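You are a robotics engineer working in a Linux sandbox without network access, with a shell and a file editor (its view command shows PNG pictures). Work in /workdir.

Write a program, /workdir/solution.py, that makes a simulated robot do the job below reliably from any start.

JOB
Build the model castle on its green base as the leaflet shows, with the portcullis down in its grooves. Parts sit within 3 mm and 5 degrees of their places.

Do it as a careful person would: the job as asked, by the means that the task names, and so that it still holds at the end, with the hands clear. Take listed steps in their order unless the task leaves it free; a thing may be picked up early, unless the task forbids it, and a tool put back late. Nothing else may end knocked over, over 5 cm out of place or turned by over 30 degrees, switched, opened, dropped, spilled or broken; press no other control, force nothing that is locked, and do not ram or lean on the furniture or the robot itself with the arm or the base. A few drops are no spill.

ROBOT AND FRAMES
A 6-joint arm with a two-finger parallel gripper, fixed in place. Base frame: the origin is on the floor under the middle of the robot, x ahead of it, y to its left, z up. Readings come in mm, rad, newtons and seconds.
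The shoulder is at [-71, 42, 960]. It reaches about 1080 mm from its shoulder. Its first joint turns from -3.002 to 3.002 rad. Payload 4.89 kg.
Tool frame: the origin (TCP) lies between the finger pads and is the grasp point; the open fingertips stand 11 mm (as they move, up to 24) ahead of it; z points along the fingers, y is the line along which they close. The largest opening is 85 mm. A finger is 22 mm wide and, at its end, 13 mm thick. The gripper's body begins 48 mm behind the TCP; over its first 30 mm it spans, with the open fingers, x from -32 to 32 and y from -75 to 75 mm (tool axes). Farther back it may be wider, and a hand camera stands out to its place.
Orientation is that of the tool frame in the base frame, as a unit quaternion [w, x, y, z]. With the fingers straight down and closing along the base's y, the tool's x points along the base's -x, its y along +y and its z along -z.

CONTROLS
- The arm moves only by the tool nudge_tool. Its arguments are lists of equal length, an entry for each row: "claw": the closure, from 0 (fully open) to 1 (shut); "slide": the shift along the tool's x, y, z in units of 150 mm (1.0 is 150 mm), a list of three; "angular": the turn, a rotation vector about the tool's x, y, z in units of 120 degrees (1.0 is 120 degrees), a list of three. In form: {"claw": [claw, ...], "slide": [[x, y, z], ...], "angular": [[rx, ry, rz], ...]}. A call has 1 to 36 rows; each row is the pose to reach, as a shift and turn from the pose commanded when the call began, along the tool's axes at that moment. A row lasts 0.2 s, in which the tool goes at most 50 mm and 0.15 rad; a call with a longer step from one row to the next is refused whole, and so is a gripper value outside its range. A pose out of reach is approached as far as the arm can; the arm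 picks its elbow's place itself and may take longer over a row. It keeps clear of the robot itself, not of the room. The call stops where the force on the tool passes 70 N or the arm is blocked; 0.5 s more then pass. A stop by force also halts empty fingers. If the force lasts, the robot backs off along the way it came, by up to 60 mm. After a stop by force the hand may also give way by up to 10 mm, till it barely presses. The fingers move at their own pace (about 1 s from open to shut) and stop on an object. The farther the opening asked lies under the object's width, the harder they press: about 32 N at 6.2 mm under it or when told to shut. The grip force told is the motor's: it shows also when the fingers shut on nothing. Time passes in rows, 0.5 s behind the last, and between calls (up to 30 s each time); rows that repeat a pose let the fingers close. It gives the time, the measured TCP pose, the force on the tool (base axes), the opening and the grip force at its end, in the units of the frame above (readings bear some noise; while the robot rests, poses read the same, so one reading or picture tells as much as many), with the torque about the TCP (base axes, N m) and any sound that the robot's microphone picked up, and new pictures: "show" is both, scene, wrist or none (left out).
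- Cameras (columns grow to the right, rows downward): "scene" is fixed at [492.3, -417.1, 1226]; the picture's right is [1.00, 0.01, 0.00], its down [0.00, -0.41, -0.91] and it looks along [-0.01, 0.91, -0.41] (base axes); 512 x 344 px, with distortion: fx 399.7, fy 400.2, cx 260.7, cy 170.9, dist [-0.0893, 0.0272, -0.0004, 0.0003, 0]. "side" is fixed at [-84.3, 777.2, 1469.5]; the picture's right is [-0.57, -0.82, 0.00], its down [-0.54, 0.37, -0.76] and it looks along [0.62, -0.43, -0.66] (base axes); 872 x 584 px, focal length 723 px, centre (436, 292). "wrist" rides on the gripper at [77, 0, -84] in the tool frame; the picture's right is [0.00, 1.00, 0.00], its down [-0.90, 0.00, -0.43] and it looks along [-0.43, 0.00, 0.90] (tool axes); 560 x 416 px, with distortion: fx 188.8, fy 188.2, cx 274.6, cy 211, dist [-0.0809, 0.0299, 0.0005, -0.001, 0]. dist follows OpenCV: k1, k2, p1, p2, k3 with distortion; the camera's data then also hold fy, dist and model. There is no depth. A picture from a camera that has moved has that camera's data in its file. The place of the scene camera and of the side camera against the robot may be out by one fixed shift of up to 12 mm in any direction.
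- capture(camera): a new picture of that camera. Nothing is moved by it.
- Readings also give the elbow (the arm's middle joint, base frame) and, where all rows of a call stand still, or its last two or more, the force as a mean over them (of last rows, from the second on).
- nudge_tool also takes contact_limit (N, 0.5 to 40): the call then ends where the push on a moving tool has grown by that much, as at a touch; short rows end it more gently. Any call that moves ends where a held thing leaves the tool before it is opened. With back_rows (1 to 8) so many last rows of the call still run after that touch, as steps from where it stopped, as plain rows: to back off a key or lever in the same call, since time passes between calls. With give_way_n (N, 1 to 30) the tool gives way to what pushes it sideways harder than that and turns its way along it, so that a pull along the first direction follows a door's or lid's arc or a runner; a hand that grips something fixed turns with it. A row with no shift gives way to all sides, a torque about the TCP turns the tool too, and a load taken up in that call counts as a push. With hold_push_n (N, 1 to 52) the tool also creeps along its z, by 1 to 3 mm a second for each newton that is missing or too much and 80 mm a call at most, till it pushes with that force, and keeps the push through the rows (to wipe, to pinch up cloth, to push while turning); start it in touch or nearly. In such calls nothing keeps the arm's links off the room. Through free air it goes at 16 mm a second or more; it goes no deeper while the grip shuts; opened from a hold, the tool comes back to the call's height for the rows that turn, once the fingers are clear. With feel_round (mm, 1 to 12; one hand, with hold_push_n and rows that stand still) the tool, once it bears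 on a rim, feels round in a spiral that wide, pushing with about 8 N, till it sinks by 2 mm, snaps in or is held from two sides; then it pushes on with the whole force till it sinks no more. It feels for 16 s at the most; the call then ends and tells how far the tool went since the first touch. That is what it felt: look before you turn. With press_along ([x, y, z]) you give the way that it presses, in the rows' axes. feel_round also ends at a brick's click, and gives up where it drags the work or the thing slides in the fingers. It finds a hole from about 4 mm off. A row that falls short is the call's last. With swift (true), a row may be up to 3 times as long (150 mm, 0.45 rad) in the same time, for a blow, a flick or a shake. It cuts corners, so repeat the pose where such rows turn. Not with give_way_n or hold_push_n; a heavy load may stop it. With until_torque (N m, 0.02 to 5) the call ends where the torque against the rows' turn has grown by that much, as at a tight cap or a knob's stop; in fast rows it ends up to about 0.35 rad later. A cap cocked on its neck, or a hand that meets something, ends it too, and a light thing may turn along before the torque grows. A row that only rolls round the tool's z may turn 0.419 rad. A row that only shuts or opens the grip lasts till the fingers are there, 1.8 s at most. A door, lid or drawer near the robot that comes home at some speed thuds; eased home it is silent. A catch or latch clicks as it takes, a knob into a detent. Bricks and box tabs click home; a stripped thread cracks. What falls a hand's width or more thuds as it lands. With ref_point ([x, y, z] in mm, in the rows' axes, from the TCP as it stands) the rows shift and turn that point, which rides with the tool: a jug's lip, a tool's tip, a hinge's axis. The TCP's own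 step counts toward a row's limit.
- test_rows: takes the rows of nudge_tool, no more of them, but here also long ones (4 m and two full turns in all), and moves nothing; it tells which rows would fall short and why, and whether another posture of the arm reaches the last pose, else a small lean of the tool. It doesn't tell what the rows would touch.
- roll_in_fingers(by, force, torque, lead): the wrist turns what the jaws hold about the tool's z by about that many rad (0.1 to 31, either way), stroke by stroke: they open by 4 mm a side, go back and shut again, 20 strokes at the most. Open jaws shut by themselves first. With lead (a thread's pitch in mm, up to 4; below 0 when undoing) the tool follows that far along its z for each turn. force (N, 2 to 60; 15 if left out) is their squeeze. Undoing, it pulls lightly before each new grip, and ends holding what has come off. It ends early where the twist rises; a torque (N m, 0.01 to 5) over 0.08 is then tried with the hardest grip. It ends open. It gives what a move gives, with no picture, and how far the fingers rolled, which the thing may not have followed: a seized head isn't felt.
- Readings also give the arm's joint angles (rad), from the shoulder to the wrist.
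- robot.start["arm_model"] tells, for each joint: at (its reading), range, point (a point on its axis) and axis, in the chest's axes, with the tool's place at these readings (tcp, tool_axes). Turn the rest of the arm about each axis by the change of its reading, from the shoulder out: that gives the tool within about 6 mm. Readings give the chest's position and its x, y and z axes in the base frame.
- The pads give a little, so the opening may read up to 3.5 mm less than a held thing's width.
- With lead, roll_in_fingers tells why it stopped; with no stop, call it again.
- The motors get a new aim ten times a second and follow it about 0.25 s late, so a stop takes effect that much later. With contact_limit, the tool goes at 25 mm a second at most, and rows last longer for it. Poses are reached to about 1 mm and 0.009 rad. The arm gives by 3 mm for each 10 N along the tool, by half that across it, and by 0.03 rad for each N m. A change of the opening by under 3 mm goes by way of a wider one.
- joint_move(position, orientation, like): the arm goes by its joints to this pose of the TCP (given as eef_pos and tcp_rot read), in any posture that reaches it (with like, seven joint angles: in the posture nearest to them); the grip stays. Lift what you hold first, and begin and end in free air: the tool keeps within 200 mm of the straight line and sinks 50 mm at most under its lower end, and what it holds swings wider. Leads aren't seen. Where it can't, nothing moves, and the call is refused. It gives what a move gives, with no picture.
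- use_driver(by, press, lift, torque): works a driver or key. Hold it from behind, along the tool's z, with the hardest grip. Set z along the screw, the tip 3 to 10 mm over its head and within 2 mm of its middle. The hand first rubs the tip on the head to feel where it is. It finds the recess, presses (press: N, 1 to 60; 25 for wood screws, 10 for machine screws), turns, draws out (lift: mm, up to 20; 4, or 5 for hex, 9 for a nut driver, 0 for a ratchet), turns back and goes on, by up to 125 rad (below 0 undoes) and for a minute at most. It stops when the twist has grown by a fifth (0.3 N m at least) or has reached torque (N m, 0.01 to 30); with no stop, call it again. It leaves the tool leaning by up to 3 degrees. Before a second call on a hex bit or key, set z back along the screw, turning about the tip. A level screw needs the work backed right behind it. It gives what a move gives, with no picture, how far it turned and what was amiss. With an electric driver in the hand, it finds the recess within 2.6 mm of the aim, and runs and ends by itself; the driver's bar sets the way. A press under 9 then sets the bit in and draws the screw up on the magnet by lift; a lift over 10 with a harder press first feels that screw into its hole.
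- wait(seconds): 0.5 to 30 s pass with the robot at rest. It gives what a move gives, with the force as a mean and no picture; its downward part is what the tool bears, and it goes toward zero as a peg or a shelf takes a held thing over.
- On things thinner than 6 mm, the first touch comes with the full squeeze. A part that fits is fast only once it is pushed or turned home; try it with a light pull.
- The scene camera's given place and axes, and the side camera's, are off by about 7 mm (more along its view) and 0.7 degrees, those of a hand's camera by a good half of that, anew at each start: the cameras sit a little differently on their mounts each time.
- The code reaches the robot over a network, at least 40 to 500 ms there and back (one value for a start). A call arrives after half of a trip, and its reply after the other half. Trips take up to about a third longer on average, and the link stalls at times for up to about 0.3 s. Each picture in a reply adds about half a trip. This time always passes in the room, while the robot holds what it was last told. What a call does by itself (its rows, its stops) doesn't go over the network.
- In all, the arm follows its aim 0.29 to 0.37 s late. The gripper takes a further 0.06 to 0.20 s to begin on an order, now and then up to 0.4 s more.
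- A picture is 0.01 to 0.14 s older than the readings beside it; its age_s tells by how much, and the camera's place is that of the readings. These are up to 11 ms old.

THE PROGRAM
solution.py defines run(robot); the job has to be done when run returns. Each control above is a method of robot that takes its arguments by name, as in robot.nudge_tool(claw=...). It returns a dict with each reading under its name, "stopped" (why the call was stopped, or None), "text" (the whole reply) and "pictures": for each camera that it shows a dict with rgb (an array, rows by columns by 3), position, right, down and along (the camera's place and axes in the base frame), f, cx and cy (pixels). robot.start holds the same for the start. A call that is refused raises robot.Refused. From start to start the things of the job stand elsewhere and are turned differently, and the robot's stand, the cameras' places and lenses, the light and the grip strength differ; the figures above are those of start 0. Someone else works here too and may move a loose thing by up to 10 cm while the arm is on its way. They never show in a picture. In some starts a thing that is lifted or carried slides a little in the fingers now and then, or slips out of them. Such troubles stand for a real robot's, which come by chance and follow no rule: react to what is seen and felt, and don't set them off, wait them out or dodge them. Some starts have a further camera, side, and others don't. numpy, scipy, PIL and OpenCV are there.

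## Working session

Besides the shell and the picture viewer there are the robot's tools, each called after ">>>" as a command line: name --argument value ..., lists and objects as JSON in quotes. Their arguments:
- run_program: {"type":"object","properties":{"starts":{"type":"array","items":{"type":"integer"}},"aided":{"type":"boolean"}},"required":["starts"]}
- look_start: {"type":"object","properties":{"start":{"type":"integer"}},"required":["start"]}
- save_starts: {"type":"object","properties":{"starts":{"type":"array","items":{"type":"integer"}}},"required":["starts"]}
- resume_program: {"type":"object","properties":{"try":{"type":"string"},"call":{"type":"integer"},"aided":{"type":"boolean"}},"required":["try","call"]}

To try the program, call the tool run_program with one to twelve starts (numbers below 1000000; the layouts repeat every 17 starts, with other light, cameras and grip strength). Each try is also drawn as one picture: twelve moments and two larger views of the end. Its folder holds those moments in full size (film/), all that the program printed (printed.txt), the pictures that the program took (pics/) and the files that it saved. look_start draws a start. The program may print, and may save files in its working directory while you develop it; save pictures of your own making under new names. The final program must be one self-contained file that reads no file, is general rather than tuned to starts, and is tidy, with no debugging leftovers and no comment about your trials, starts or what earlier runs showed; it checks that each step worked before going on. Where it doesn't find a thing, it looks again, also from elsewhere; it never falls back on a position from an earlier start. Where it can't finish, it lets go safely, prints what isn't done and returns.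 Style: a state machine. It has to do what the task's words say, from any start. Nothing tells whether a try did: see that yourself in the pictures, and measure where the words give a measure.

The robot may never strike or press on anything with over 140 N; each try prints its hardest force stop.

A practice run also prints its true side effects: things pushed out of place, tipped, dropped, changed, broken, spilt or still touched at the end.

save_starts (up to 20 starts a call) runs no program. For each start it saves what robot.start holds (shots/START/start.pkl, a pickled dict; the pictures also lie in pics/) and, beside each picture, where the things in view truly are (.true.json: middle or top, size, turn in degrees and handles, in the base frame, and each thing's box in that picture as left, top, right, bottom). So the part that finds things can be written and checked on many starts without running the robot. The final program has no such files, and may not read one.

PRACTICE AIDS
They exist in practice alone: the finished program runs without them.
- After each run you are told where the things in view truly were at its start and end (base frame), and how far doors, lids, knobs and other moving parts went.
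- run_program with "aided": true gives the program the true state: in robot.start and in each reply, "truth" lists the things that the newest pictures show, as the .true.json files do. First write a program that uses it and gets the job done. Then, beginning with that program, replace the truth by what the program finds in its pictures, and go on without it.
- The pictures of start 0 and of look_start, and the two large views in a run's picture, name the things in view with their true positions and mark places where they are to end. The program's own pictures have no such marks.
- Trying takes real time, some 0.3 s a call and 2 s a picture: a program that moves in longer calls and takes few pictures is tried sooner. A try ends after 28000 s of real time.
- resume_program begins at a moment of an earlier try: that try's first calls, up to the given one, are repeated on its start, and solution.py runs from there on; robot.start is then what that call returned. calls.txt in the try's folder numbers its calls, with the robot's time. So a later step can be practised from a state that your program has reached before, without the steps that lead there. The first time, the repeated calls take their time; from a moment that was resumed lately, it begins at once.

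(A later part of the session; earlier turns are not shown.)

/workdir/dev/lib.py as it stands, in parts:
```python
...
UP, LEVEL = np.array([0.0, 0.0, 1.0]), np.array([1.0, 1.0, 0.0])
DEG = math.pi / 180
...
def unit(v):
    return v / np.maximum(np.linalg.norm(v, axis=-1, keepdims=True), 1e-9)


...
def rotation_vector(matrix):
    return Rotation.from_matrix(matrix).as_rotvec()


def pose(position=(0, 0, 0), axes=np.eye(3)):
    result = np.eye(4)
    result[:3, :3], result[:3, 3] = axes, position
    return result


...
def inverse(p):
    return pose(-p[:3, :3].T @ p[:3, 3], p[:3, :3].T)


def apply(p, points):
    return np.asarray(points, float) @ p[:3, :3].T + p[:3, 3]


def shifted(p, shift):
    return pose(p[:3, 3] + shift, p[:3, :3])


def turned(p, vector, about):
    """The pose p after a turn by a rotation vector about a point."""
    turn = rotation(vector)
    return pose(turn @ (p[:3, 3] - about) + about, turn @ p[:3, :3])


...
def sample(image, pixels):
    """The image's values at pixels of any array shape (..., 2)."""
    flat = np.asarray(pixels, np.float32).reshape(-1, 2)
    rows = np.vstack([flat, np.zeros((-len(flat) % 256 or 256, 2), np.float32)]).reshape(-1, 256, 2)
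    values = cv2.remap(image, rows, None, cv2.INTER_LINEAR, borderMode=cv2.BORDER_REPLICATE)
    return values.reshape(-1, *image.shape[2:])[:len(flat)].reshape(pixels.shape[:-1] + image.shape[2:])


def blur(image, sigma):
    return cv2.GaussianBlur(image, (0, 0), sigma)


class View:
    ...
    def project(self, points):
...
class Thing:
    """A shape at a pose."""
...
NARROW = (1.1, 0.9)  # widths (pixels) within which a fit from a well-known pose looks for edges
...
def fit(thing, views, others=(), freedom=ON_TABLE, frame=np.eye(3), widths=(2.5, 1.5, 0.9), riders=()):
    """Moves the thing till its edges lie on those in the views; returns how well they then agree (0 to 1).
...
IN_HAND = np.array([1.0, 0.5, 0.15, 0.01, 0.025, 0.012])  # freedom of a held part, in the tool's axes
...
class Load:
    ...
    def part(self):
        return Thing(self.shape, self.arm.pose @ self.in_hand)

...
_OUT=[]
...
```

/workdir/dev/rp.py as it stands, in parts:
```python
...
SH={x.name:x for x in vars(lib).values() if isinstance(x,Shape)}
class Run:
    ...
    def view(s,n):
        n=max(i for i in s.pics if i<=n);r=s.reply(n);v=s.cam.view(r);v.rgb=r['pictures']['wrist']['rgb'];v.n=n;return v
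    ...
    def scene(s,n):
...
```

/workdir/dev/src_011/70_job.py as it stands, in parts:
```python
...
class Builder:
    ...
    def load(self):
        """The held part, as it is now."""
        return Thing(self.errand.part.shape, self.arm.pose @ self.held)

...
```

View /workdir/v/a.png

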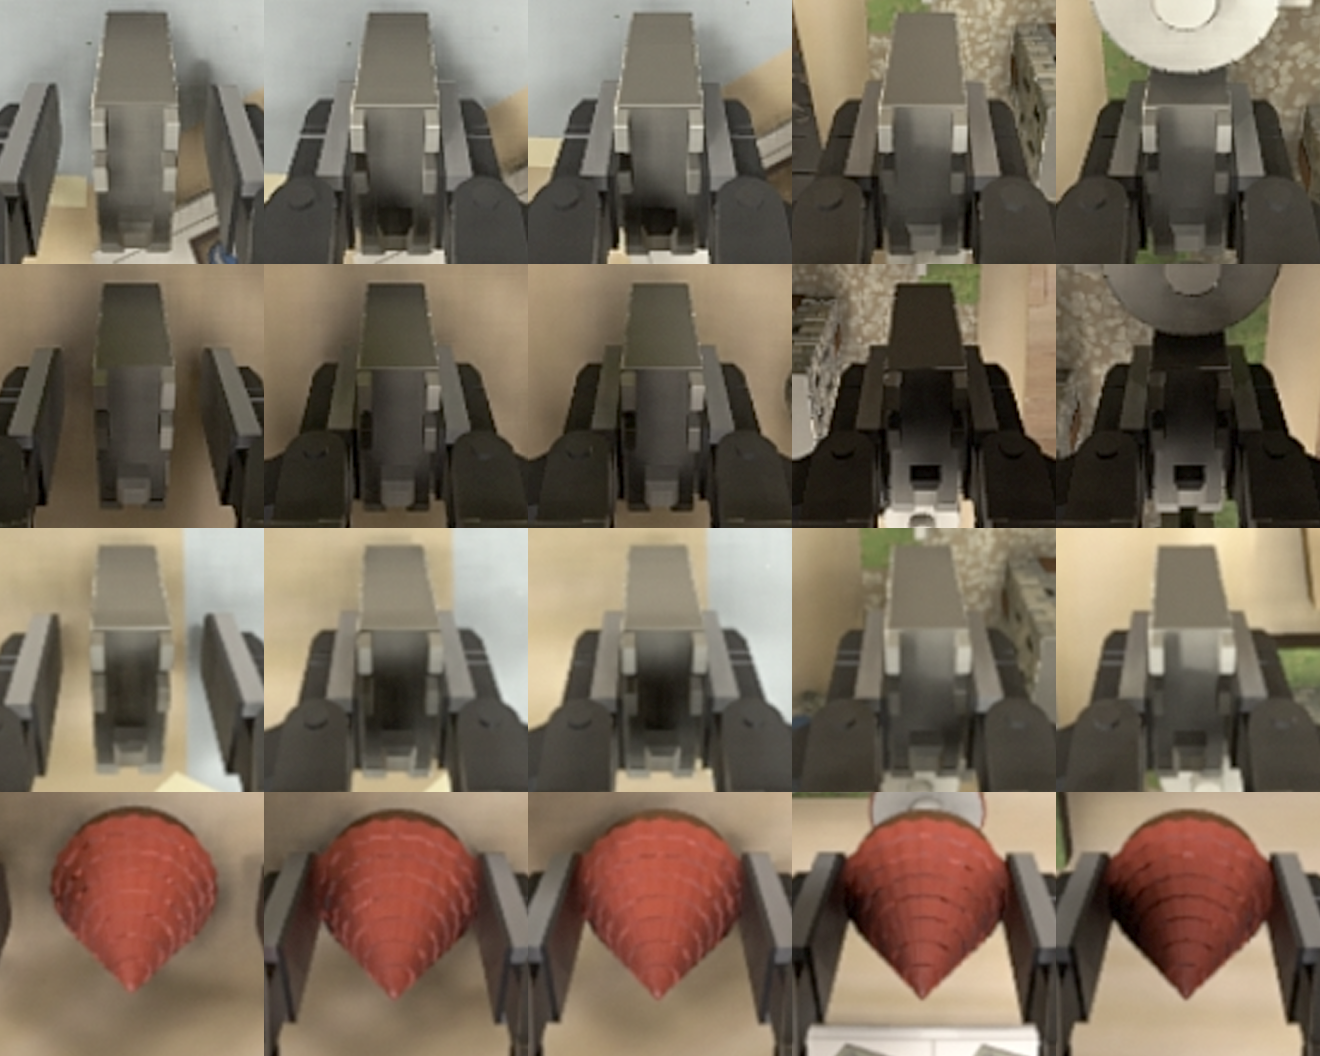

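```bash
cd /workdir/dev; cat > t26.py <<'E'
from rp import *
lib._OUT[0]=open('/tmp/o.txt','w')
def ledges(view):
    t=blur(view.tones*np.float32([1,.5,.5]),0.7);e=np.sqrt((np.gradient(t,axis=0)**2).sum(2));e=cv2.blur(e,(3,1))
    e=e/(blur(e,3)+0.012);return e-blur(e,2.5)
out=[]
for d in sys.argv[2:]:
    R=Run('012_start'+d);sn=R.snaps
    for i,x in enumerate(sn):
        if x['state']!='LIFT': continue
        j=next((k for k in range(i,len(sn)) if sn[k]['state'] in('RELEASE','SET_DOWN','SEARCH')),len(sn)-1)
        ref=R.view(x['n']);sh=SH[x['part'][0]];part=Thing(sh,ref.tool@x['held']);S=R.scene(x['n'])
        m=np.zeros_like(ref.clear)
        for s in sh.solids: cv2.fillConvexPoly(m,cv2.convexHull(np.round(ref.project(apply(part.pose,s.corners))).astype(np.int32)),1)
        pa=np.argwhere(cv2.erode(m,np.ones((5,5),np.uint8))*ref.clear>0)[:,::-1];pb=np.argwhere(cv2.dilate(cv2.erode(m,np.ones((1,3),np.uint8)),np.ones((5,1),np.uint8))*ref.clear>0)[:,::-1]
        for p in [p for p in R.pics if x['n']<p<=sn[j]['n']]:
            v=R.view(p)
            if R.calls[p][2]['grip_width']<2: continue
            prof=[]
            for f,px in((grain,pa),(ledges,pb)):
                a=sample(f(ref),px);b=sample(f(v),px+np.outer(np.arange(-20,21),[0,1])[:,None]);prof.append(unit(b-b.mean(1,keepdims=True))@unit(a-a.mean()))
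            t=Thing(sh,v.tool@x['held']);F=v.tool[:3,:3];st=[shifted(turned(t.pose,F[:,1]*a,v.tool[:3,3]),-UP*dr) for dr in(3,6,10,14,19) for a in (0,-.15,.15)]
            n=fit(t,[v],S.things,IN_HAND,F,NARROW);res=[]
            for s0 in st:
                u=Thing(sh,s0);a=fit(u,[v],S.things,np.array([1.5,.5,4,.01,.2,.02]),F);h=inverse(v.tool)@u.pose@inverse(x['held'])
                res.append([a,*(apply(h,(0,0,12))-(0,0,12))[::2],rotation_vector(h[:3,:3])[1]/DEG])
            out.append((d,p,sh.name,prof,n,np.array(res)))
pickle.dump(out,open(sys.argv[1],'wb'))
E
time (python3 t26.py /tmp/a.pkl 10 13 18 19 24 & python3 t26.py /tmp/b.pkl 25 29 3 31 33; wait)
cat > t27.py <<'E'
import pickle,numpy as np
np.set_printoptions(suppress=True,linewidth=200)
D=pickle.load(open('/tmp/a.pkl','rb'))+pickle.load(open('/tmp/b.pkl','rb'));s=np.arange(-20,21);k=0
for d,p,nm,(g,l),n,res in D:
    f=lambda g:(g[abs(s)<2].max(),g[abs(s)>1].max(),s[abs(s)>1][g[abs(s)>1].argmax()])
    G,L=f(g),f(l);B=f((g+l)/2);r=res[res[:,0].argmax()]
    if B[0]-B[1]<0.1 or r[0]>n+.06: print(d,p,nm[:8],'g %.2f %.2f %d'%G,'l %.2f %.2f %d'%L,'b %.2f %.2f %d'%B,'edge %.2f %.2f'%(n,r[0]),r[1:].round())
print(len(D))
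E
python3 t27.py
```

```text
10 533 turret g 0.65 0.29 2 l 0.71 0.13 9 b 0.68 0.19 -2 edge 0.80 0.88 [0. 2. 7.]
19 178 long wal g 0.40 0.26 2 l 0.54 0.34 11 b 0.47 0.29 11 edge 0.60 0.68 [-2.  2. -7.]
19 257 gate pie g 0.21 0.21 -14 l 0.28 0.20 -15 b 0.21 0.18 -15 edge 0.74 0.75 [ 3. -1.  3.]
19 285 gate pie g 0.26 0.22 2 l 0.32 0.23 -16 b 0.26 0.21 -15 edge 0.79 0.79 [ 3. -2.  2.]
24 189 long wal g 0.49 0.49 -2 l 0.34 0.49 -8 b 0.42 0.45 -2 edge 0.78 0.80 [-2.  5.  3.]
24 193 long wal g 0.41 0.47 -14 l 0.23 0.48 -14 b 0.32 0.48 -14 edge 0.71 0.75 [-1. 15. -9.]
25 87 tall dru g 0.03 0.10 -19 l -0.01 0.09 -16 b 0.01 0.07 -16 edge 0.45 0.82 [ 0. 20. -0.]
25 238 short wa g 0.96 0.57 -2 l 0.94 0.29 7 b 0.95 0.23 -2 edge 0.71 0.80 [-0.  0. -1.]
25 265 gate pie g 0.31 0.33 -15 l 0.14 0.22 -16 b 0.20 0.26 -15 edge 0.76 0.75 [ 0. -0. -1.]
25 314 portcull g 0.40 0.34 -11 l 0.15 0.28 2 b 0.22 0.19 -12 edge 0.67 0.70 [-3. 11. -3.]
25 317 portcull g 0.19 0.39 -10 l 0.30 0.27 -2 b 0.24 0.20 -2 edge 0.80 0.80 [ 1.  3. -3.]
25 337 lintel g 0.02 0.12 -12 l 0.21 0.20 -2 b 0.06 0.11 -11 edge 0.46 0.75 [ 0. 20. -1.]
29 175 long wal g 0.36 0.27 16 l 0.47 0.40 -16 b 0.42 0.33 -16 edge 0.62 0.65 [-2. 14. -7.]
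29 273 gate pie g 0.27 0.26 2 l 0.18 0.17 -18 b 0.19 0.16 -18 edge 0.87 0.88 [ 0. -0. -1.]
29 300 portcull g 0.23 0.48 -20 l 0.73 0.69 -2 b 0.48 0.53 -2 edge 0.87 0.87 [-1.  3.  1.]
3 179 short wa g 0.16 0.52 -4 l 0.23 0.31 -6 b 0.20 0.38 -5 edge 0.57 0.75 [-0.  6. -1.]
3 280 gate pie g 0.09 0.13 14 l 0.30 0.18 -7 b 0.19 0.12 14 edge 0.86 0.86 [ 2. -2.  1.]
31 256 gate pie g 0.58 0.82 -3 l -0.06 0.50 -3 b 0.26 0.66 -3 edge 0.72 0.86 [-1.  4. -1.]
31 281 gate pie g 0.17 0.21 -20 l -0.00 0.20 -9 b 0.07 0.15 -9 edge 0.62 0.80 [-1. 16. -9.]
31 334 gate pie g 0.28 0.58 -4 l -0.18 0.47 -3 b 0.05 0.52 -3 edge 0.72 0.85 [-0.  3. -1.]
31 375 portcull g 0.38 0.55 -10 l 0.36 0.60 -17 b 0.37 0.37 -8 edge 0.87 0.87 [-0.  7. 21.]
31 377 portcull g -0.08 0.03 -12 l 0.67 0.51 -18 b 0.26 0.20 -18 edge 0.74 0.75 [ 1.  2. -3.]
31 447 battleme g -0.01 0.37 7 l 0.07 0.32 7 b 0.03 0.35 7 edge 0.54 0.66 [ 0. -6. -7.]
33 88 tall dru g 0.03 0.09 -5 l 0.02 0.08 -9 b 0.02 0.06 2 edge 0.47 0.85 [ 0. 19. -0.]
33 434 short dr g 0.50 0.64 -2 l 0.22 0.49 -2 b 0.36 0.56 -2 edge 0.79 0.80 [0. 2. 0.]
510
real	2m16.489s
user	3m58.797s
sys	0m1.796s
```

```bash
cd /workdir/dev; wc -l src/*; cat src/00_head* src/10_shapes* src/20_kit*
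```

```text
   83 src/00_head.py
  142 src/10_shapes.py
  104 src/20_kit.py
  155 src/30_view.py
   87 src/35_chart.py
  128 src/40_arm.py
  143 src/45_hand.py
   71 src/50_base.py
  158 src/55_find.py
   99 src/60_scene.py
  221 src/65_plan.py
  365 src/70_job.py
 1756 total
"""Builds the model castle on its green base, step by step as the leaflet shows.

The hand camera is calibrated on the base, every part is found by fitting its 3D model to the
edges in several pictures, and a state machine then fetches, seats and checks the parts in turn.
Lengths are in mm, angles in rad, forces in N; poses are 4 x 4 matrices in the robot's base frame.
"""
import math
from collections import Counter
from dataclasses import dataclass
from enum import Enum
from functools import lru_cache
from itertools import product
from operator import attrgetter

import cv2
import numpy as np
from scipy.fft import fft2, ifft2, next_fast_len
from scipy.spatial.transform import Rotation

UP, LEVEL = np.array([0.0, 0.0, 1.0]), np.array([1.0, 1.0, 0.0])
DEG = math.pi / 180


# ---------------------------------------------------------------- geometry

def unit(v):
    return v / np.maximum(np.linalg.norm(v, axis=-1, keepdims=True), 1e-9)


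def wrap(angle, period=2 * math.pi):
    return (angle + period / 2) % period - period / 2


def rotation(vector):
    return Rotation.from_rotvec(vector).as_matrix()


def rotation_vector(matrix):
    return Rotation.from_matrix(matrix).as_rotvec()


def pose(position=(0, 0, 0), axes=np.eye(3)):
    result = np.eye(4)
    result[:3, :3], result[:3, 3] = axes, position
    return result


def upright(x, y, z, yaw=0.0):
    return pose((x, y, z), rotation(UP * yaw))


def inverse(p):
    return pose(-p[:3, :3].T @ p[:3, 3], p[:3, :3].T)


def apply(p, points):
    return np.asarray(points, float) @ p[:3, :3].T + p[:3, 3]


def shifted(p, shift):
    return pose(p[:3, 3] + shift, p[:3, :3])


def turned(p, vector, about):
    """The pose p after a turn by a rotation vector about a point."""
    turn = rotation(vector)
    return pose(turn @ (p[:3, 3] - about) + about, turn @ p[:3, :3])


def heading(p):
    return math.atan2(p[1, 0], p[0, 0])


def tilt(p):
    """The angle between the z axis of p and the upward vertical."""
    return math.acos(np.clip(p[2, 2], -1, 1))


def gap(p, q):
    """The level distance between two poses."""
    return float(np.linalg.norm(p[:2, 3] - q[:2, 3]))


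# ---------------------------------------------------------------- solid models

class Solid:
    """A convex prism or frustum, given by its lower and upper outline (counter-clockwise)."""

    def __init__(self, lower, upper, side, cap, is_round=False):
        self.lower, self.upper, self.side, self.cap, self.is_round = lower, upper, side, cap, is_round
        normals = unit(np.cross(np.roll(lower, -1, 0) - lower, upper - lower))
        offsets = np.r_[(normals * lower).sum(1), upper[0, 2], -lower[0, 2]]
        self.planes = np.c_[np.vstack([normals, UP, -UP]), -offsets]
        self.corners = np.vstack([lower, upper])
        self.is_detail = np.ptp(self.corners, axis=0).max() < 16


def box(length, width, z0, z1, x=0.0, y=0.0, yaw=0.0, taper=0.0, side="stone", cap="pale"):
    def outline(z, inset):
        signs = np.array([[-1, -1, 0], [1, -1, 0], [1, 1, 0], [-1, 1, 0]])
        return apply(upright(x, y, z, yaw), signs * [length / 2 - inset, width / 2 - inset, 0])
    return Solid(outline(z0, 0), outline(z1, taper), side, cap)


def drum(r0, r1, z0, z1, x=0.0, y=0.0, side="stone", cap="pale"):
    count = 24 if r0 > 9 else 12
    angles = np.arange(count) * 2 * math.pi / count
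    ring = np.c_[np.cos(angles), np.sin(angles), np.zeros(count)] * (1 + 3.3 / count ** 2)
    return Solid(ring * r0 + [x, y, z0], ring * r1 + [x, y, z1], side, cap, is_round=True)


def plane_table(solids):
    """The solids' planes, grouped into arrays (solids, planes, 4) by their number."""
    counts = sorted({len(s.planes) for s in solids})
    return [np.array([s.planes for s in solids if len(s.planes) == n], np.float32) for n in counts]


def clearance(table, points):
    """How far each point lies outside the solids (negative inside; a lower bound near corners)."""
    points = np.c_[points, np.ones(len(points))].astype(np.float32).T
    return np.min([(group @ points).max(1).min(0) for group in table], axis=0)


def hidden(table, points, eye):
    """Whether the solids block the line of sight from each point to the eye."""
    start = np.c_[points, np.ones(len(points))].astype(np.float32).T
    blocked = np.zeros(len(points), bool)
    for group in table:
        near = group @ start + 0.12
        far = (group @ np.r_[eye, 1].astype(np.float32))[..., None] + 0.12
        cut = near / np.where(np.abs(near - far) < 1e-6, 1e-6, near - far)
        enter = np.where(near > 0, np.where(far > 0, 2, cut), 0).max(1)
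        leave = np.where(far > 0, cut, 1).min(1)
        blocked |= (enter < leave).any(0)
    return blocked


def along_line(a, b, spacing):
    """Evenly spaced points between a and b, their direction, and the length each stands for."""
    length = np.linalg.norm(b - a)
    count = max(1, round(length / spacing))
    points = a + np.outer((np.arange(count) + 0.5) / count, b - a)
    return points, np.tile(unit(b - a), (count, 1)), np.full(count, length / count)


class Shape:
    """A rigid thing made of solids; its origin is the middle of its foot.

    turn is the smallest turn about z that leaves it as it was (0 for a round thing), and lines
    are painted edges.
    """

    def __init__(self, name, solids, turn=math.pi, lines=(), spacing=2.0):
        self.name, self.solids, self.turn, self.spacing = name, solids, turn, spacing
        self.table = plane_table(solids)
        self.hull = plane_table([s for s in solids if not s.is_detail] or solids)
        self.corners = np.vstack([s.corners for s in solids])
        self.height = self.corners[:, 2].max()
        self.radius = np.linalg.norm(self.corners[:, :2], axis=1).max()
        self.middle = UP * self.height / 2
        self.reach = np.linalg.norm(self.corners - self.middle, axis=1).max()
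        self.creases = self._creases(lines)
        self.skin, self.skin_normal, self.skin_material = self._skin()

    def _creases(self, lines):
        """Points, directions and weights along the edges where the surface really bends."""
        pieces = []
        for s in self.solids:
            ends = [(ring[i - 1], ring[i]) for ring in (s.lower, s.upper) for i in range(len(ring))]
            ends += [] if s.is_round else list(zip(s.lower, s.upper))
            for a, b in ends:
                points, ways, lengths = along_line(a, b, self.spacing)
                pieces.append((points, ways, lengths * (0.5 if s.is_detail else 1.0)))
        points, ways, weights = map(np.concatenate, zip(*pieces))
        first = unit(np.cross(ways, [0.31, 0.57, 0.76]))
        second = np.cross(ways, first)
        inside = np.mean([clearance(self.table, points + 0.35 * (first * math.cos(a) + second * math.sin(a))) < 0
                          for a in np.arange(16) * math.pi / 8], axis=0)
        bends = (np.abs(inside - 0.5) > 0.1) & (inside < 0.9)
        pieces = [(points[bends], ways[bends], weights[bends])]
        pieces += [along_line(np.array(a, float), np.array(b, float), self.spacing) for a, b in lines]
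        return tuple(map(np.concatenate, zip(*pieces)))

    def _skin(self):
        """Points spread over the outer surface, with their normals and materials."""
        pieces, step = [], 2 * self.spacing
        for s in self.solids:
            for i in range(len(s.lower)):
                for low, high in zip(*(self._across(ring[i - 1], ring[i], s.lower, i) for ring in (s.lower, s.upper))):
                    pieces.append((along_line(low, high, step)[0], s.planes[(i - 1) % len(s.lower), :3], s.side))
            for ring, normal, material in ((s.upper, UP, s.cap), (s.lower, -UP, s.side)):
                low, high = ring.min(0), ring.max(0)
                grid = np.array([(x, y, low[2]) for x in along_line(low, high * [1, 0, 0] + low * [0, 1, 1], step)[0][:, 0]
                                 for y in along_line(low, high * [0, 1, 0] + low * [1, 0, 1], step)[0][:, 1]])
                pieces.append((grid[clearance([s.planes[None]], grid) < 0.01], normal, material))
        points = np.vstack([p for p, _, _ in pieces])
        normals = np.vstack([np.tile(n, (len(p), 1)) for p, n, _ in pieces])
        materials = np.concatenate([np.full(len(p), m, "U8") for p, _, m in pieces])
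        outer = clearance(self.table, points + 0.2 * normals) > 0
        return points[outer], normals[outer], materials[outer]

    def _across(self, a, b, lower, i):
        count = max(1, round(np.linalg.norm(lower[i] - lower[i - 1]) / (2 * self.spacing)))
        return a + np.outer((np.arange(count) + 0.5) / count, b - a)

    def edges(self, eye):
        """The edges seen from an eye (in the shape's frame), with the outlines of round solids."""
        pieces = [self.creases]
        for s in self.solids:
            if not s.is_round or s.is_detail:
                continue
            low, high = s.lower.mean(0), s.upper.mean(0)
            r0, r1 = (np.linalg.norm(ring[0] - ring.mean(0)) * 0.9943 for ring in (s.lower, s.upper))
            off = eye - low
            cosine = (r0 + (r1 - r0) * off[2] / (high - low)[2]) / max(np.linalg.norm(off[:2]), 1e-6)
            if abs(cosine) < 1:
                for sign in (-1, 1):
                    angle = math.atan2(off[1], off[0]) + sign * math.acos(cosine)
                    out = np.array([math.cos(angle), math.sin(angle), 0])
                    pieces.append(along_line(low + r0 * out, high + r1 * out, self.spacing))
        points, ways, weights = map(np.concatenate, zip(*pieces))
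        seen = ~hidden(self.table, points + 0.3 * unit(eye - points), eye)
        return points[seen], ways[seen], weights[seen]


# ---------------------------------------------------------------- the kit

def merlons(xs, ys, z, yaw=0.0):
    return [box(7, 3, z, z + 6, x, y, yaw) for x in xs for y in ys]


def round_peg(z, x=0.0, y=0.0):
    return drum(7, 6, z, z + 7, x, y, side="pale")


def flat_peg(length, width, z, x=0.0, y=0.0, yaw=0.0):
    return box(length, width, z, z + 7, x, y, yaw, taper=0.8, side="pale")


def wall(name, length, count):
    return Shape(name, [box(length, 14, 0, 36)] + merlons(np.linspace(-1, 1, count) * (length / 2 - 4), (-5.5, 5.5), 36))


PLATE = 18.0  # height of the base's plate
YARD = [(-16, -88), (-16, -59.5), (-85, -59.5), (-85, 59.5), (85, 59.5), (85, -59.5), (16, -59.5), (16, -88)]
BASE = Shape("base", [box(230, 180, 0, PLATE, taper=0.85, side="dark", cap="lawn"), flat_peg(12, 12, PLATE, 0, 4),
                      flat_peg(17, 7, PLATE, 0, 60)]
             + [round_peg(PLATE, x, y) for x in (-85, 85) for y in (-60, 60)]
             + [flat_peg(17, 7, PLATE, x, -60) for x in (-42, 42)]
             + [flat_peg(7, 17, PLATE, x, 0) for x in (-85, 85)],
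             turn=2 * math.pi, spacing=2.5,
             lines=[((*a, PLATE), (*b, PLATE)) for a, b in zip(YARD, YARD[1:])])
KEEP = Shape("keep", [box(42, 42, 0, 70, cap="slate"), flat_peg(12, 12, 70)], turn=math.pi / 2)
TALL_DRUM = Shape("tall drum", [drum(20, 20, 0, 50), round_peg(50)], turn=0)
SHORT_DRUM = Shape("short drum", [drum(20, 20, 0, 22), drum(20.6, 20.6, 22, 26.5, side="red", cap="red"),
                                  drum(19.6, 19.6, 26.5, 28, side="pale"), round_peg(28)], turn=0)
LONG_WALL = wall("long wall", 128, 11)
SHORT_WALL = wall("short wall", 78, 6)
PIER = Shape("gate pier", [box(44, 18, 0, 48, 2, cap="slate"), flat_peg(8, 8, 48, -10)]
             + [box(4, 6, 0, 48, -22, y, side="pale") for y in (-6, 6)] + merlons((8.5, 20.5), (-7.5, 7.5), 48),
             turn=2 * math.pi)
PORTCULLIS = Shape("portcullis", [box(38, 4, 0, 47, side="dark", cap="dark")])
HOLDER_FLOOR = 3.0
HOLDER = Shape("portcullis holder", [box(50, 13, 0, 13, 0, y, side="wood", cap="wood") for y in (-9.5, 9.5)])
PORTCULLIS_IN_HOLDER = Shape("portcullis in its holder",
                             [box(38, 4, HOLDER_FLOOR, HOLDER_FLOOR + 47, side="dark", cap="dark")] + HOLDER.solids)
LINTEL = Shape("lintel", [box(80, 24, 0, 20)] + merlons(np.linspace(-36, 36, 7), (-10.5, 10.5), 20))
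BATTLEMENT = Shape("battlement", [drum(22, 22.5, 0, 11, cap="stone"), drum(19.5, 19.5, 11, 11.5, side="brown", cap="brown")]
                   + [box(3, 8.5, 11, 19, 20.3 * math.cos(a), 20.3 * math.sin(a), a) for a in np.arange(8) * math.pi / 4],
                   turn=math.pi / 4)
CONE = Shape("cone roof", [drum(19.5, 21, 0, 9, side="dark", cap="red"), drum(22, 0.5, 9, 43, side="red", cap="red")], turn=0)
ROOF = Shape("keep roof", [box(48, 48, 0, 13), drum(4, 3, 13, 20, side="pale")]
             + merlons((-20.5, -6.8, 6.8, 20.5), (-22.5, 22.5), 13) + merlons((-22.5, 22.5), (-7, 7), 13, math.pi / 2),
             turn=math.pi / 2)
TURRET = Shape("turret", [drum(10.8, 10.8, 0, 24.5), drum(11.2, 0.5, 24.5, 43, side="blue", cap="blue"),
                          drum(1.2, 1.5, 43, 49, side="gold", cap="gold")], turn=0)
LEAFLET = Shape("leaflet", [Solid(np.array([(-422.0, 0, 0), (0, 0, 0), (0, 145, 0), (-422, 145, 0)]),
                                  np.array([(-422.0, 140, 263), (0, 140, 263), (0, 145, 263), (-422, 145, 263)]), "pale", "pale")],
                spacing=10)

# The turns (rotation vectors, in degrees) by which each part may lie fallen.
SIDE, END, HEAD = (90, 0, 0), (0, 90, 0), (180, 0, 0)
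FALLS = {KEEP: [SIDE], TALL_DRUM: [SIDE], SHORT_DRUM: [SIDE, HEAD], LONG_WALL: [SIDE, END, HEAD], SHORT_WALL: [SIDE, END, HEAD],
         PIER: [SIDE, (-90, 0, 0), END, (0, -90, 0), HEAD], PORTCULLIS: [SIDE], LINTEL: [SIDE, END, HEAD],
         BATTLEMENT: [SIDE, HEAD], CONE: [(122.3, 0, 0)], ROOF: [SIDE, END, HEAD], TURRET: [SIDE]}


def resting(shape, axes):
    """The pose at which the shape, with these axes, touches the table and has its middle over the origin."""
    return pose(-(axes @ shape.middle) * LEVEL - UP * (shape.corners @ axes[2]).min(), axes)


@dataclass(eq=False)
class Slot:
    """A part's place on the base, or on the parts of other slots.

    The part sinks in by depth, and is kept aside from its neighbours by via till it is that low.
    It may be let go once it is no more than slack over its seat.
    """
    shape: Shape
    seat: np.ndarray
    on: tuple = ()
    via: tuple = (0, 0, 0)
    depth: float = 7.0
    slack: float = 2.4
    part: "Thing" = None


def castle_plan():
    """The places of all parts, in the leaflet's order; the gate faces the base's -y."""
    def at(x, y, z, yaw=0):
        return upright(x, y, PLATE + z, yaw * DEG)

    def atop(shape, slot, height):
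        return Slot(shape, shifted(slot.seat, UP * height), on=(slot,))
    sides = (-1, 1)
    keep = Slot(KEEP, at(0, 4, 0))
    rear, front = ([Slot(TALL_DRUM, at(85 * side, y, 0)) for side in sides] for y in (60, -60))
    walls = [Slot(LONG_WALL, at(0, 60, 0), via=(0, 19, 0))]
    walls += [Slot(SHORT_WALL, at(85 * side, 0, 0, 90), via=(19 * side, 0, 0)) for side in sides]
    piers = tuple(Slot(PIER, at(40 * side, -60, 0, 90 - 90 * side), via=(-4 * side, 0, 0)) for side in sides)
    gate = [Slot(PORTCULLIS, at(0, -60, 0), on=piers, depth=48, slack=12), Slot(LINTEL, at(0, -60, 48), on=piers)]
    battlements = [atop(BATTLEMENT, tower, 50) for tower in front]
    short_drums = [atop(SHORT_DRUM, tower, 50) for tower in rear]
    cones = [atop(CONE, short, 28) for short in short_drums]
    roof = atop(ROOF, keep, 70)
    return [keep, *rear, *front, *walls, *piers, *gate, *battlements, *short_drums, *cones, roof, atop(TURRET, roof, 13)]
```

```bash
cd /workdir/dev; cat src/30_view* src/35_chart*
```

```text
# ---------------------------------------------------------------- pictures

def sample(image, pixels):
    """The image's values at pixels of any array shape (..., 2)."""
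    flat = np.asarray(pixels, np.float32).reshape(-1, 2)
    rows = np.vstack([flat, np.zeros((-len(flat) % 256 or 256, 2), np.float32)]).reshape(-1, 256, 2)
    values = cv2.remap(image, rows, None, cv2.INTER_LINEAR, borderMode=cv2.BORDER_REPLICATE)
    return values.reshape(-1, *image.shape[2:])[:len(flat)].reshape(pixels.shape[:-1] + image.shape[2:])


def blur(image, sigma):
    return cv2.GaussianBlur(image, (0, 0), sigma)


class View:
    """A picture with its camera. Its tones are log brightness, red over green, and green over blue."""

    def __init__(self, picture):
        axes = Rotation.from_matrix(np.array([picture[k] for k in ("right", "down", "along")], float).T).as_matrix()
        self.pose, self.tool = pose(picture["position"], axes), None
        self.focal = np.array([picture["f"], picture.get("fy", picture["f"])])
        self.centre = np.array([picture["cx"], picture["cy"]])
        self.matrix = np.array([[self.focal[0], 0, self.centre[0]], [0, self.focal[1], self.centre[1]], [0, 0, 1]])
        self.distortion = np.array(picture.get("dist", np.zeros(5)), float)
        red, green, blue = np.log(np.asarray(picture["rgb"], np.float32) + 12).transpose(2, 0, 1)
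        self.tones = np.dstack([(red + green + blue) / 3, 2.5 * (red - green), 2 * (green - blue)])
        self.size = np.array(red.shape[::-1])
        self.clear = np.ones(red.shape, np.float32)  # 0 where the hand is in the way

    @property
    def eye(self):
        return self.pose[:3, 3]

    def project(self, points):
        local = (points - self.eye) @ self.pose[:3, :3]
        depth = np.maximum(local[..., 2], 1e-3)
        x, y = np.clip(local[..., 0] / depth, -4, 4), np.clip(local[..., 1] / depth, -4, 4)
        k1, k2, p1, p2, _ = self.distortion
        r2 = x * x + y * y
        scale = 1 + r2 * (k1 + k2 * r2)
        return np.stack([x * scale + 2 * p1 * x * y + p2 * (r2 + 2 * x * x),
                         y * scale + 2 * p2 * x * y + p1 * (r2 + 2 * y * y)], -1) * self.focal + self.centre

    def shows(self, pixels):
        """Whether the pixels are inside the picture and not behind the hand."""
        inside = ((pixels > 3) & (pixels < self.size - 4)).all(-1)
        return inside & (sample(self.clear, pixels) > 0.99)

    def slopes(self, points):
        """The pixels of the points, and how they move for each mm along x, y and z: (n, 2), (n, 2, 3)."""
        pixels = self.project(points)
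        return pixels, np.stack([self.project(points + 0.1 * axis) - pixels for axis in np.eye(3)], -1) * 10


# ---------------------------------------------------------------- fitting models to pictures

@dataclass(eq=False)
class Thing:
    """A shape at a pose."""
    shape: Shape
    pose: np.ndarray

    @property
    def middle(self):
        return apply(self.pose, self.shape.middle)

    @property
    def corners(self):
        return apply(self.pose, self.shape.corners)

    @property
    def skin(self):
        return apply(self.pose, self.shape.skin)


def in_sight(view, points, others):
    """Whether the view shows each point, past the hand and the other things."""
    seen = view.shows(view.project(points))
    if not seen.any():
        return seen
    middle = points[seen].mean(0)
    spread, way = np.linalg.norm(points[seen] - middle, axis=1).max(), unit(view.eye - middle)
    for other in others:
        off = other.middle - middle
        if np.linalg.norm(off - way * max(off @ way, 0)) < spread + other.shape.reach and seen.any():
            back = inverse(other.pose)
            seen[seen] = ~hidden(other.shape.table, apply(back, points[seen]), apply(back, view.eye))
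    return seen


OFFSETS = np.arange(-6, 6.01, 0.5)  # pixels across an edge at which its strength is taken


def edge_profiles(thing, view, others):
    """For each visible edge point: its place, its pixel's motion across the edge, its weight and profile."""
    points, ways, weights = thing.shape.edges(apply(inverse(thing.pose), view.eye))
    points, ways = apply(thing.pose, points), ways @ thing.pose[:3, :3].T
    seen = in_sight(view, points, others)
    points, ways, weights = points[seen], ways[seen], weights[seen]
    pixels, slopes = view.slopes(points)
    tangents = np.einsum("nij,nj->ni", slopes, ways)
    weights = weights * np.linalg.norm(tangents, axis=1)
    tangents = unit(tangents)
    normals = tangents[:, ::-1] * [1, -1]
    steps = np.arange(OFFSETS[0] - 1.5, OFFSETS[-1] + 1.51, 0.5)
    line = pixels[:, None] + normals[:, None] * steps[:, None]
    tones = sum(sample(view.tones, line + tangents[:, None] * k) for k in (-1.5, 0, 1.5)) / 3
    rise = (tones[:, 6:] - tones[:, :-6] + 2 * (tones[:, 5:-1] - tones[:, 1:-5]) + 2 * (tones[:, 4:-2] - tones[:, 2:-4])) / 5
    return points, np.einsum("ni,nij->nj", normals, slopes), weights, (rise ** 2).sum(-1)


NARROW = (1.1, 0.9)  # widths (pixels) within which a fit from a well-known pose looks for edges
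ON_TABLE = np.array([20, 20, 0, 0, 0, 0.3])  # freedom (mm, rad) along and about x, y, z of a standing thing


def fit(thing, views, others=(), freedom=ON_TABLE, frame=np.eye(3), widths=(2.5, 1.5, 0.9), riders=()):
    """Moves the thing till its edges lie on those in the views; returns how well they then agree (0 to 1).

    freedom gives the expected size of the shift along, and the turn about, the axes of frame.
    riders are things that move with it.
    """
    total, agreement, group = np.zeros(6), 0.0, [thing, *riders]
    for width in widths:
        parts = [edge_profiles(one, view, [o for o in [*group, *others] if o is not one]) for view in views for one in group]
        if sum(part[2].sum() for part in parts) < 25:
            return 0.0
        points, slopes, weights, strength = map(np.concatenate, zip(*parts))
        middle = thing.middle
        jacobian = np.c_[slopes @ frame, np.cross(points - middle, slopes) @ frame] * freedom
        evidence = (strength / (strength.mean(1, keepdims=True) + 0.04 ** 2)) ** 1.5
        step = np.zeros(6)
        for _ in range(14):
            miss = OFFSETS - (jacobian @ step)[:, None]
            share = evidence * np.exp(-0.5 * (miss / width) ** 2)
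            share /= share.sum(1, keepdims=True) + 2.5 * width
            trust = share.sum(1) * weights / 4
            pull = (share * miss).sum(1) * weights / 4
            step += 1.6 * np.linalg.solve((jacobian.T * trust) @ jacobian + np.eye(6), jacobian.T @ pull - total - step)
        total += step
        for one in group:
            one.pose = shifted(turned(one.pose, frame @ (step * freedom)[3:], middle), frame @ (step * freedom)[:3])
        agreement = float(trust.sum() * 4 / weights.sum())
    return agreement


def best_fit(thing, starts, views, others=(), **options):
    """Fits the thing from each starting pose and keeps the best; a narrow fit from the first wins a near tie."""
    trials = [Thing(thing.shape, start) for start in [starts[0], *starts]]
    others = [o for o in others if o is not thing]
    scores = [fit(trials[0], views, others, **{**options, "widths": NARROW})] + [fit(trial, views, others, **options) for trial in trials[1:]]
    best = int(np.argmax(scores)) if max(scores) > scores[0] + 0.015 else 0
    thing.pose = trials[best].pose
    return scores[best]


# ---------------------------------------------------------------- charts of the table

class Chart:
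    """A level grid over the table, laid out along the axes of a frame; pictures are mapped onto it."""

    def __init__(self, frame, low, high, step):
        self.step = step
        self.origin = frame @ upright(*low, 0)
        self.size = tuple(int((b - a) / step) + 1 for a, b in zip(low, high))

    def places(self, cells, height=0.0):
        cells = np.asarray(cells, float)
        return apply(self.origin, np.concatenate([cells * self.step, cells[..., :1] * 0 + np.expand_dims(height, -1)], -1))

    def cells(self, points):
        return apply(inverse(self.origin), points)[..., :2] / self.step

    def all_cells(self):
        return np.dstack(np.meshgrid(np.arange(self.size[0]), np.arange(self.size[1])))

    def flatten(self, view, image, height):
        """An image of the view mapped onto the level at this height, and where the view shows that level."""
        plane = inverse(view.pose) @ self.origin @ upright(0, 0, height)
        homography = plane[:3, [0, 1, 3]] * [self.step, self.step, 1]
        pixels = cv2.initUndistortRectifyMap(view.matrix, view.distortion, np.linalg.inv(homography), np.eye(3),
                                             self.size, cv2.CV_32FC2)[0]
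        shown = cv2.remap(view.clear, pixels, None, cv2.INTER_NEAREST)
        shown *= np.add.outer(np.arange(self.size[1]) * homography[2, 1], np.arange(self.size[0]) * homography[2, 0]) \
            > 20 - homography[2, 2]
        return cv2.remap(image, pixels, None, cv2.INTER_LINEAR, borderMode=cv2.BORDER_REPLICATE), shown


def relief(chart, things):
    """The height of the things over each cell of the chart."""
    heights = np.zeros(chart.size[::-1], np.float32)
    for thing in things:
        cells = chart.cells(thing.corners)
        (left, top), (right, bottom) = (np.clip(c, 0, chart.size).astype(int) for c in (cells.min(0), cells.max(0) + 2))
        x, y = np.meshgrid(np.arange(left, right) * chart.step, np.arange(top, bottom) * chart.step)
        for solid in thing.shape.solids if x.size else ():
            a, b, c, d = (solid.planes @ inverse(thing.pose) @ chart.origin).T[..., None, None]
            c = np.where(np.abs(c) < 1e-4, 1e-4, c)
            z = -(a * x + b * y + d) / c
            upper, lower = np.where(c > 0, z, 1e6).min(0), np.where(c < 0, z, -1e6).max(0)
            heights[top:bottom, left:right] = np.maximum(heights[top:bottom, left:right], np.where(upper >= lower, upper, 0))
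    return heights


def distance_to(mask, chart):
    """How far each cell of the chart is from the mask."""
    return np.minimum(cv2.distanceTransform(np.uint8(~mask), cv2.DIST_L2, 5), 500) * chart.step


def edge_plane(chart, views, height):
    """The edges on which the views agree at one height: a vector at twice the angle of each edge's normal."""
    total = np.zeros((*chart.size[::-1], 3), np.float32)
    for view in views:
        tones, shown = chart.flatten(view, view.tones, height)
        left, top, width, depth = cv2.boundingRect(shown.astype(np.uint8))
        if min(width, depth) < 8:
            continue
        crop = np.s_[top:top + depth, left:left + width]
        dx, dy = (cv2.Sobel(tones[crop], -1, *order, scale=1 / 8) for order in ((1, 0), (0, 1)))
        xx, yy, xy = (cv2.transform(a * b, np.ones((1, 3))) for a, b in ((dx, dx), (dy, dy), (dx, dy)))
        energy = xx + yy
        column, row = chart.cells(view.eye)
        aside = np.add.outer((np.arange(top, top + depth, dtype=np.float32) - np.float32(row)) ** 2,
                             (np.arange(left, left + width, dtype=np.float32) - np.float32(column)) ** 2)
        above = float(max(view.eye[2] - chart.origin[2, 3] - height, 30) / chart.step)
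        weight = shown[crop] / (1 + (aside / above ** 2) ** 2)
        scale = weight / (0.6 * energy + 0.6 * cv2.blur(energy, (7, 7)) + 0.022 ** 2)
        total[crop] += cv2.merge([(xx - yy) * scale, 2 * xy * scale, weight])
    return total[..., :2] / (total[..., 2:] + 0.5)


def filled_plane(chart, views, height):
    """How surely the level at this height is taken up: few of the views see bare table through it."""
    maps = [chart.flatten(view, view.free, height) for view in views]
    bare = sum(free * shown for free, shown in maps) / (sum(shown for _, shown in maps) + 0.5)
    return np.clip(1.25 - 2.5 * bare, 0, 1)


def carved_plane(chart, views, height):
    """Where the level at this height may be taken up: hardly any view sees bare table through it."""
    return sum(np.multiply(*chart.flatten(view, view.free, height)) for view in views) < 1.3
```

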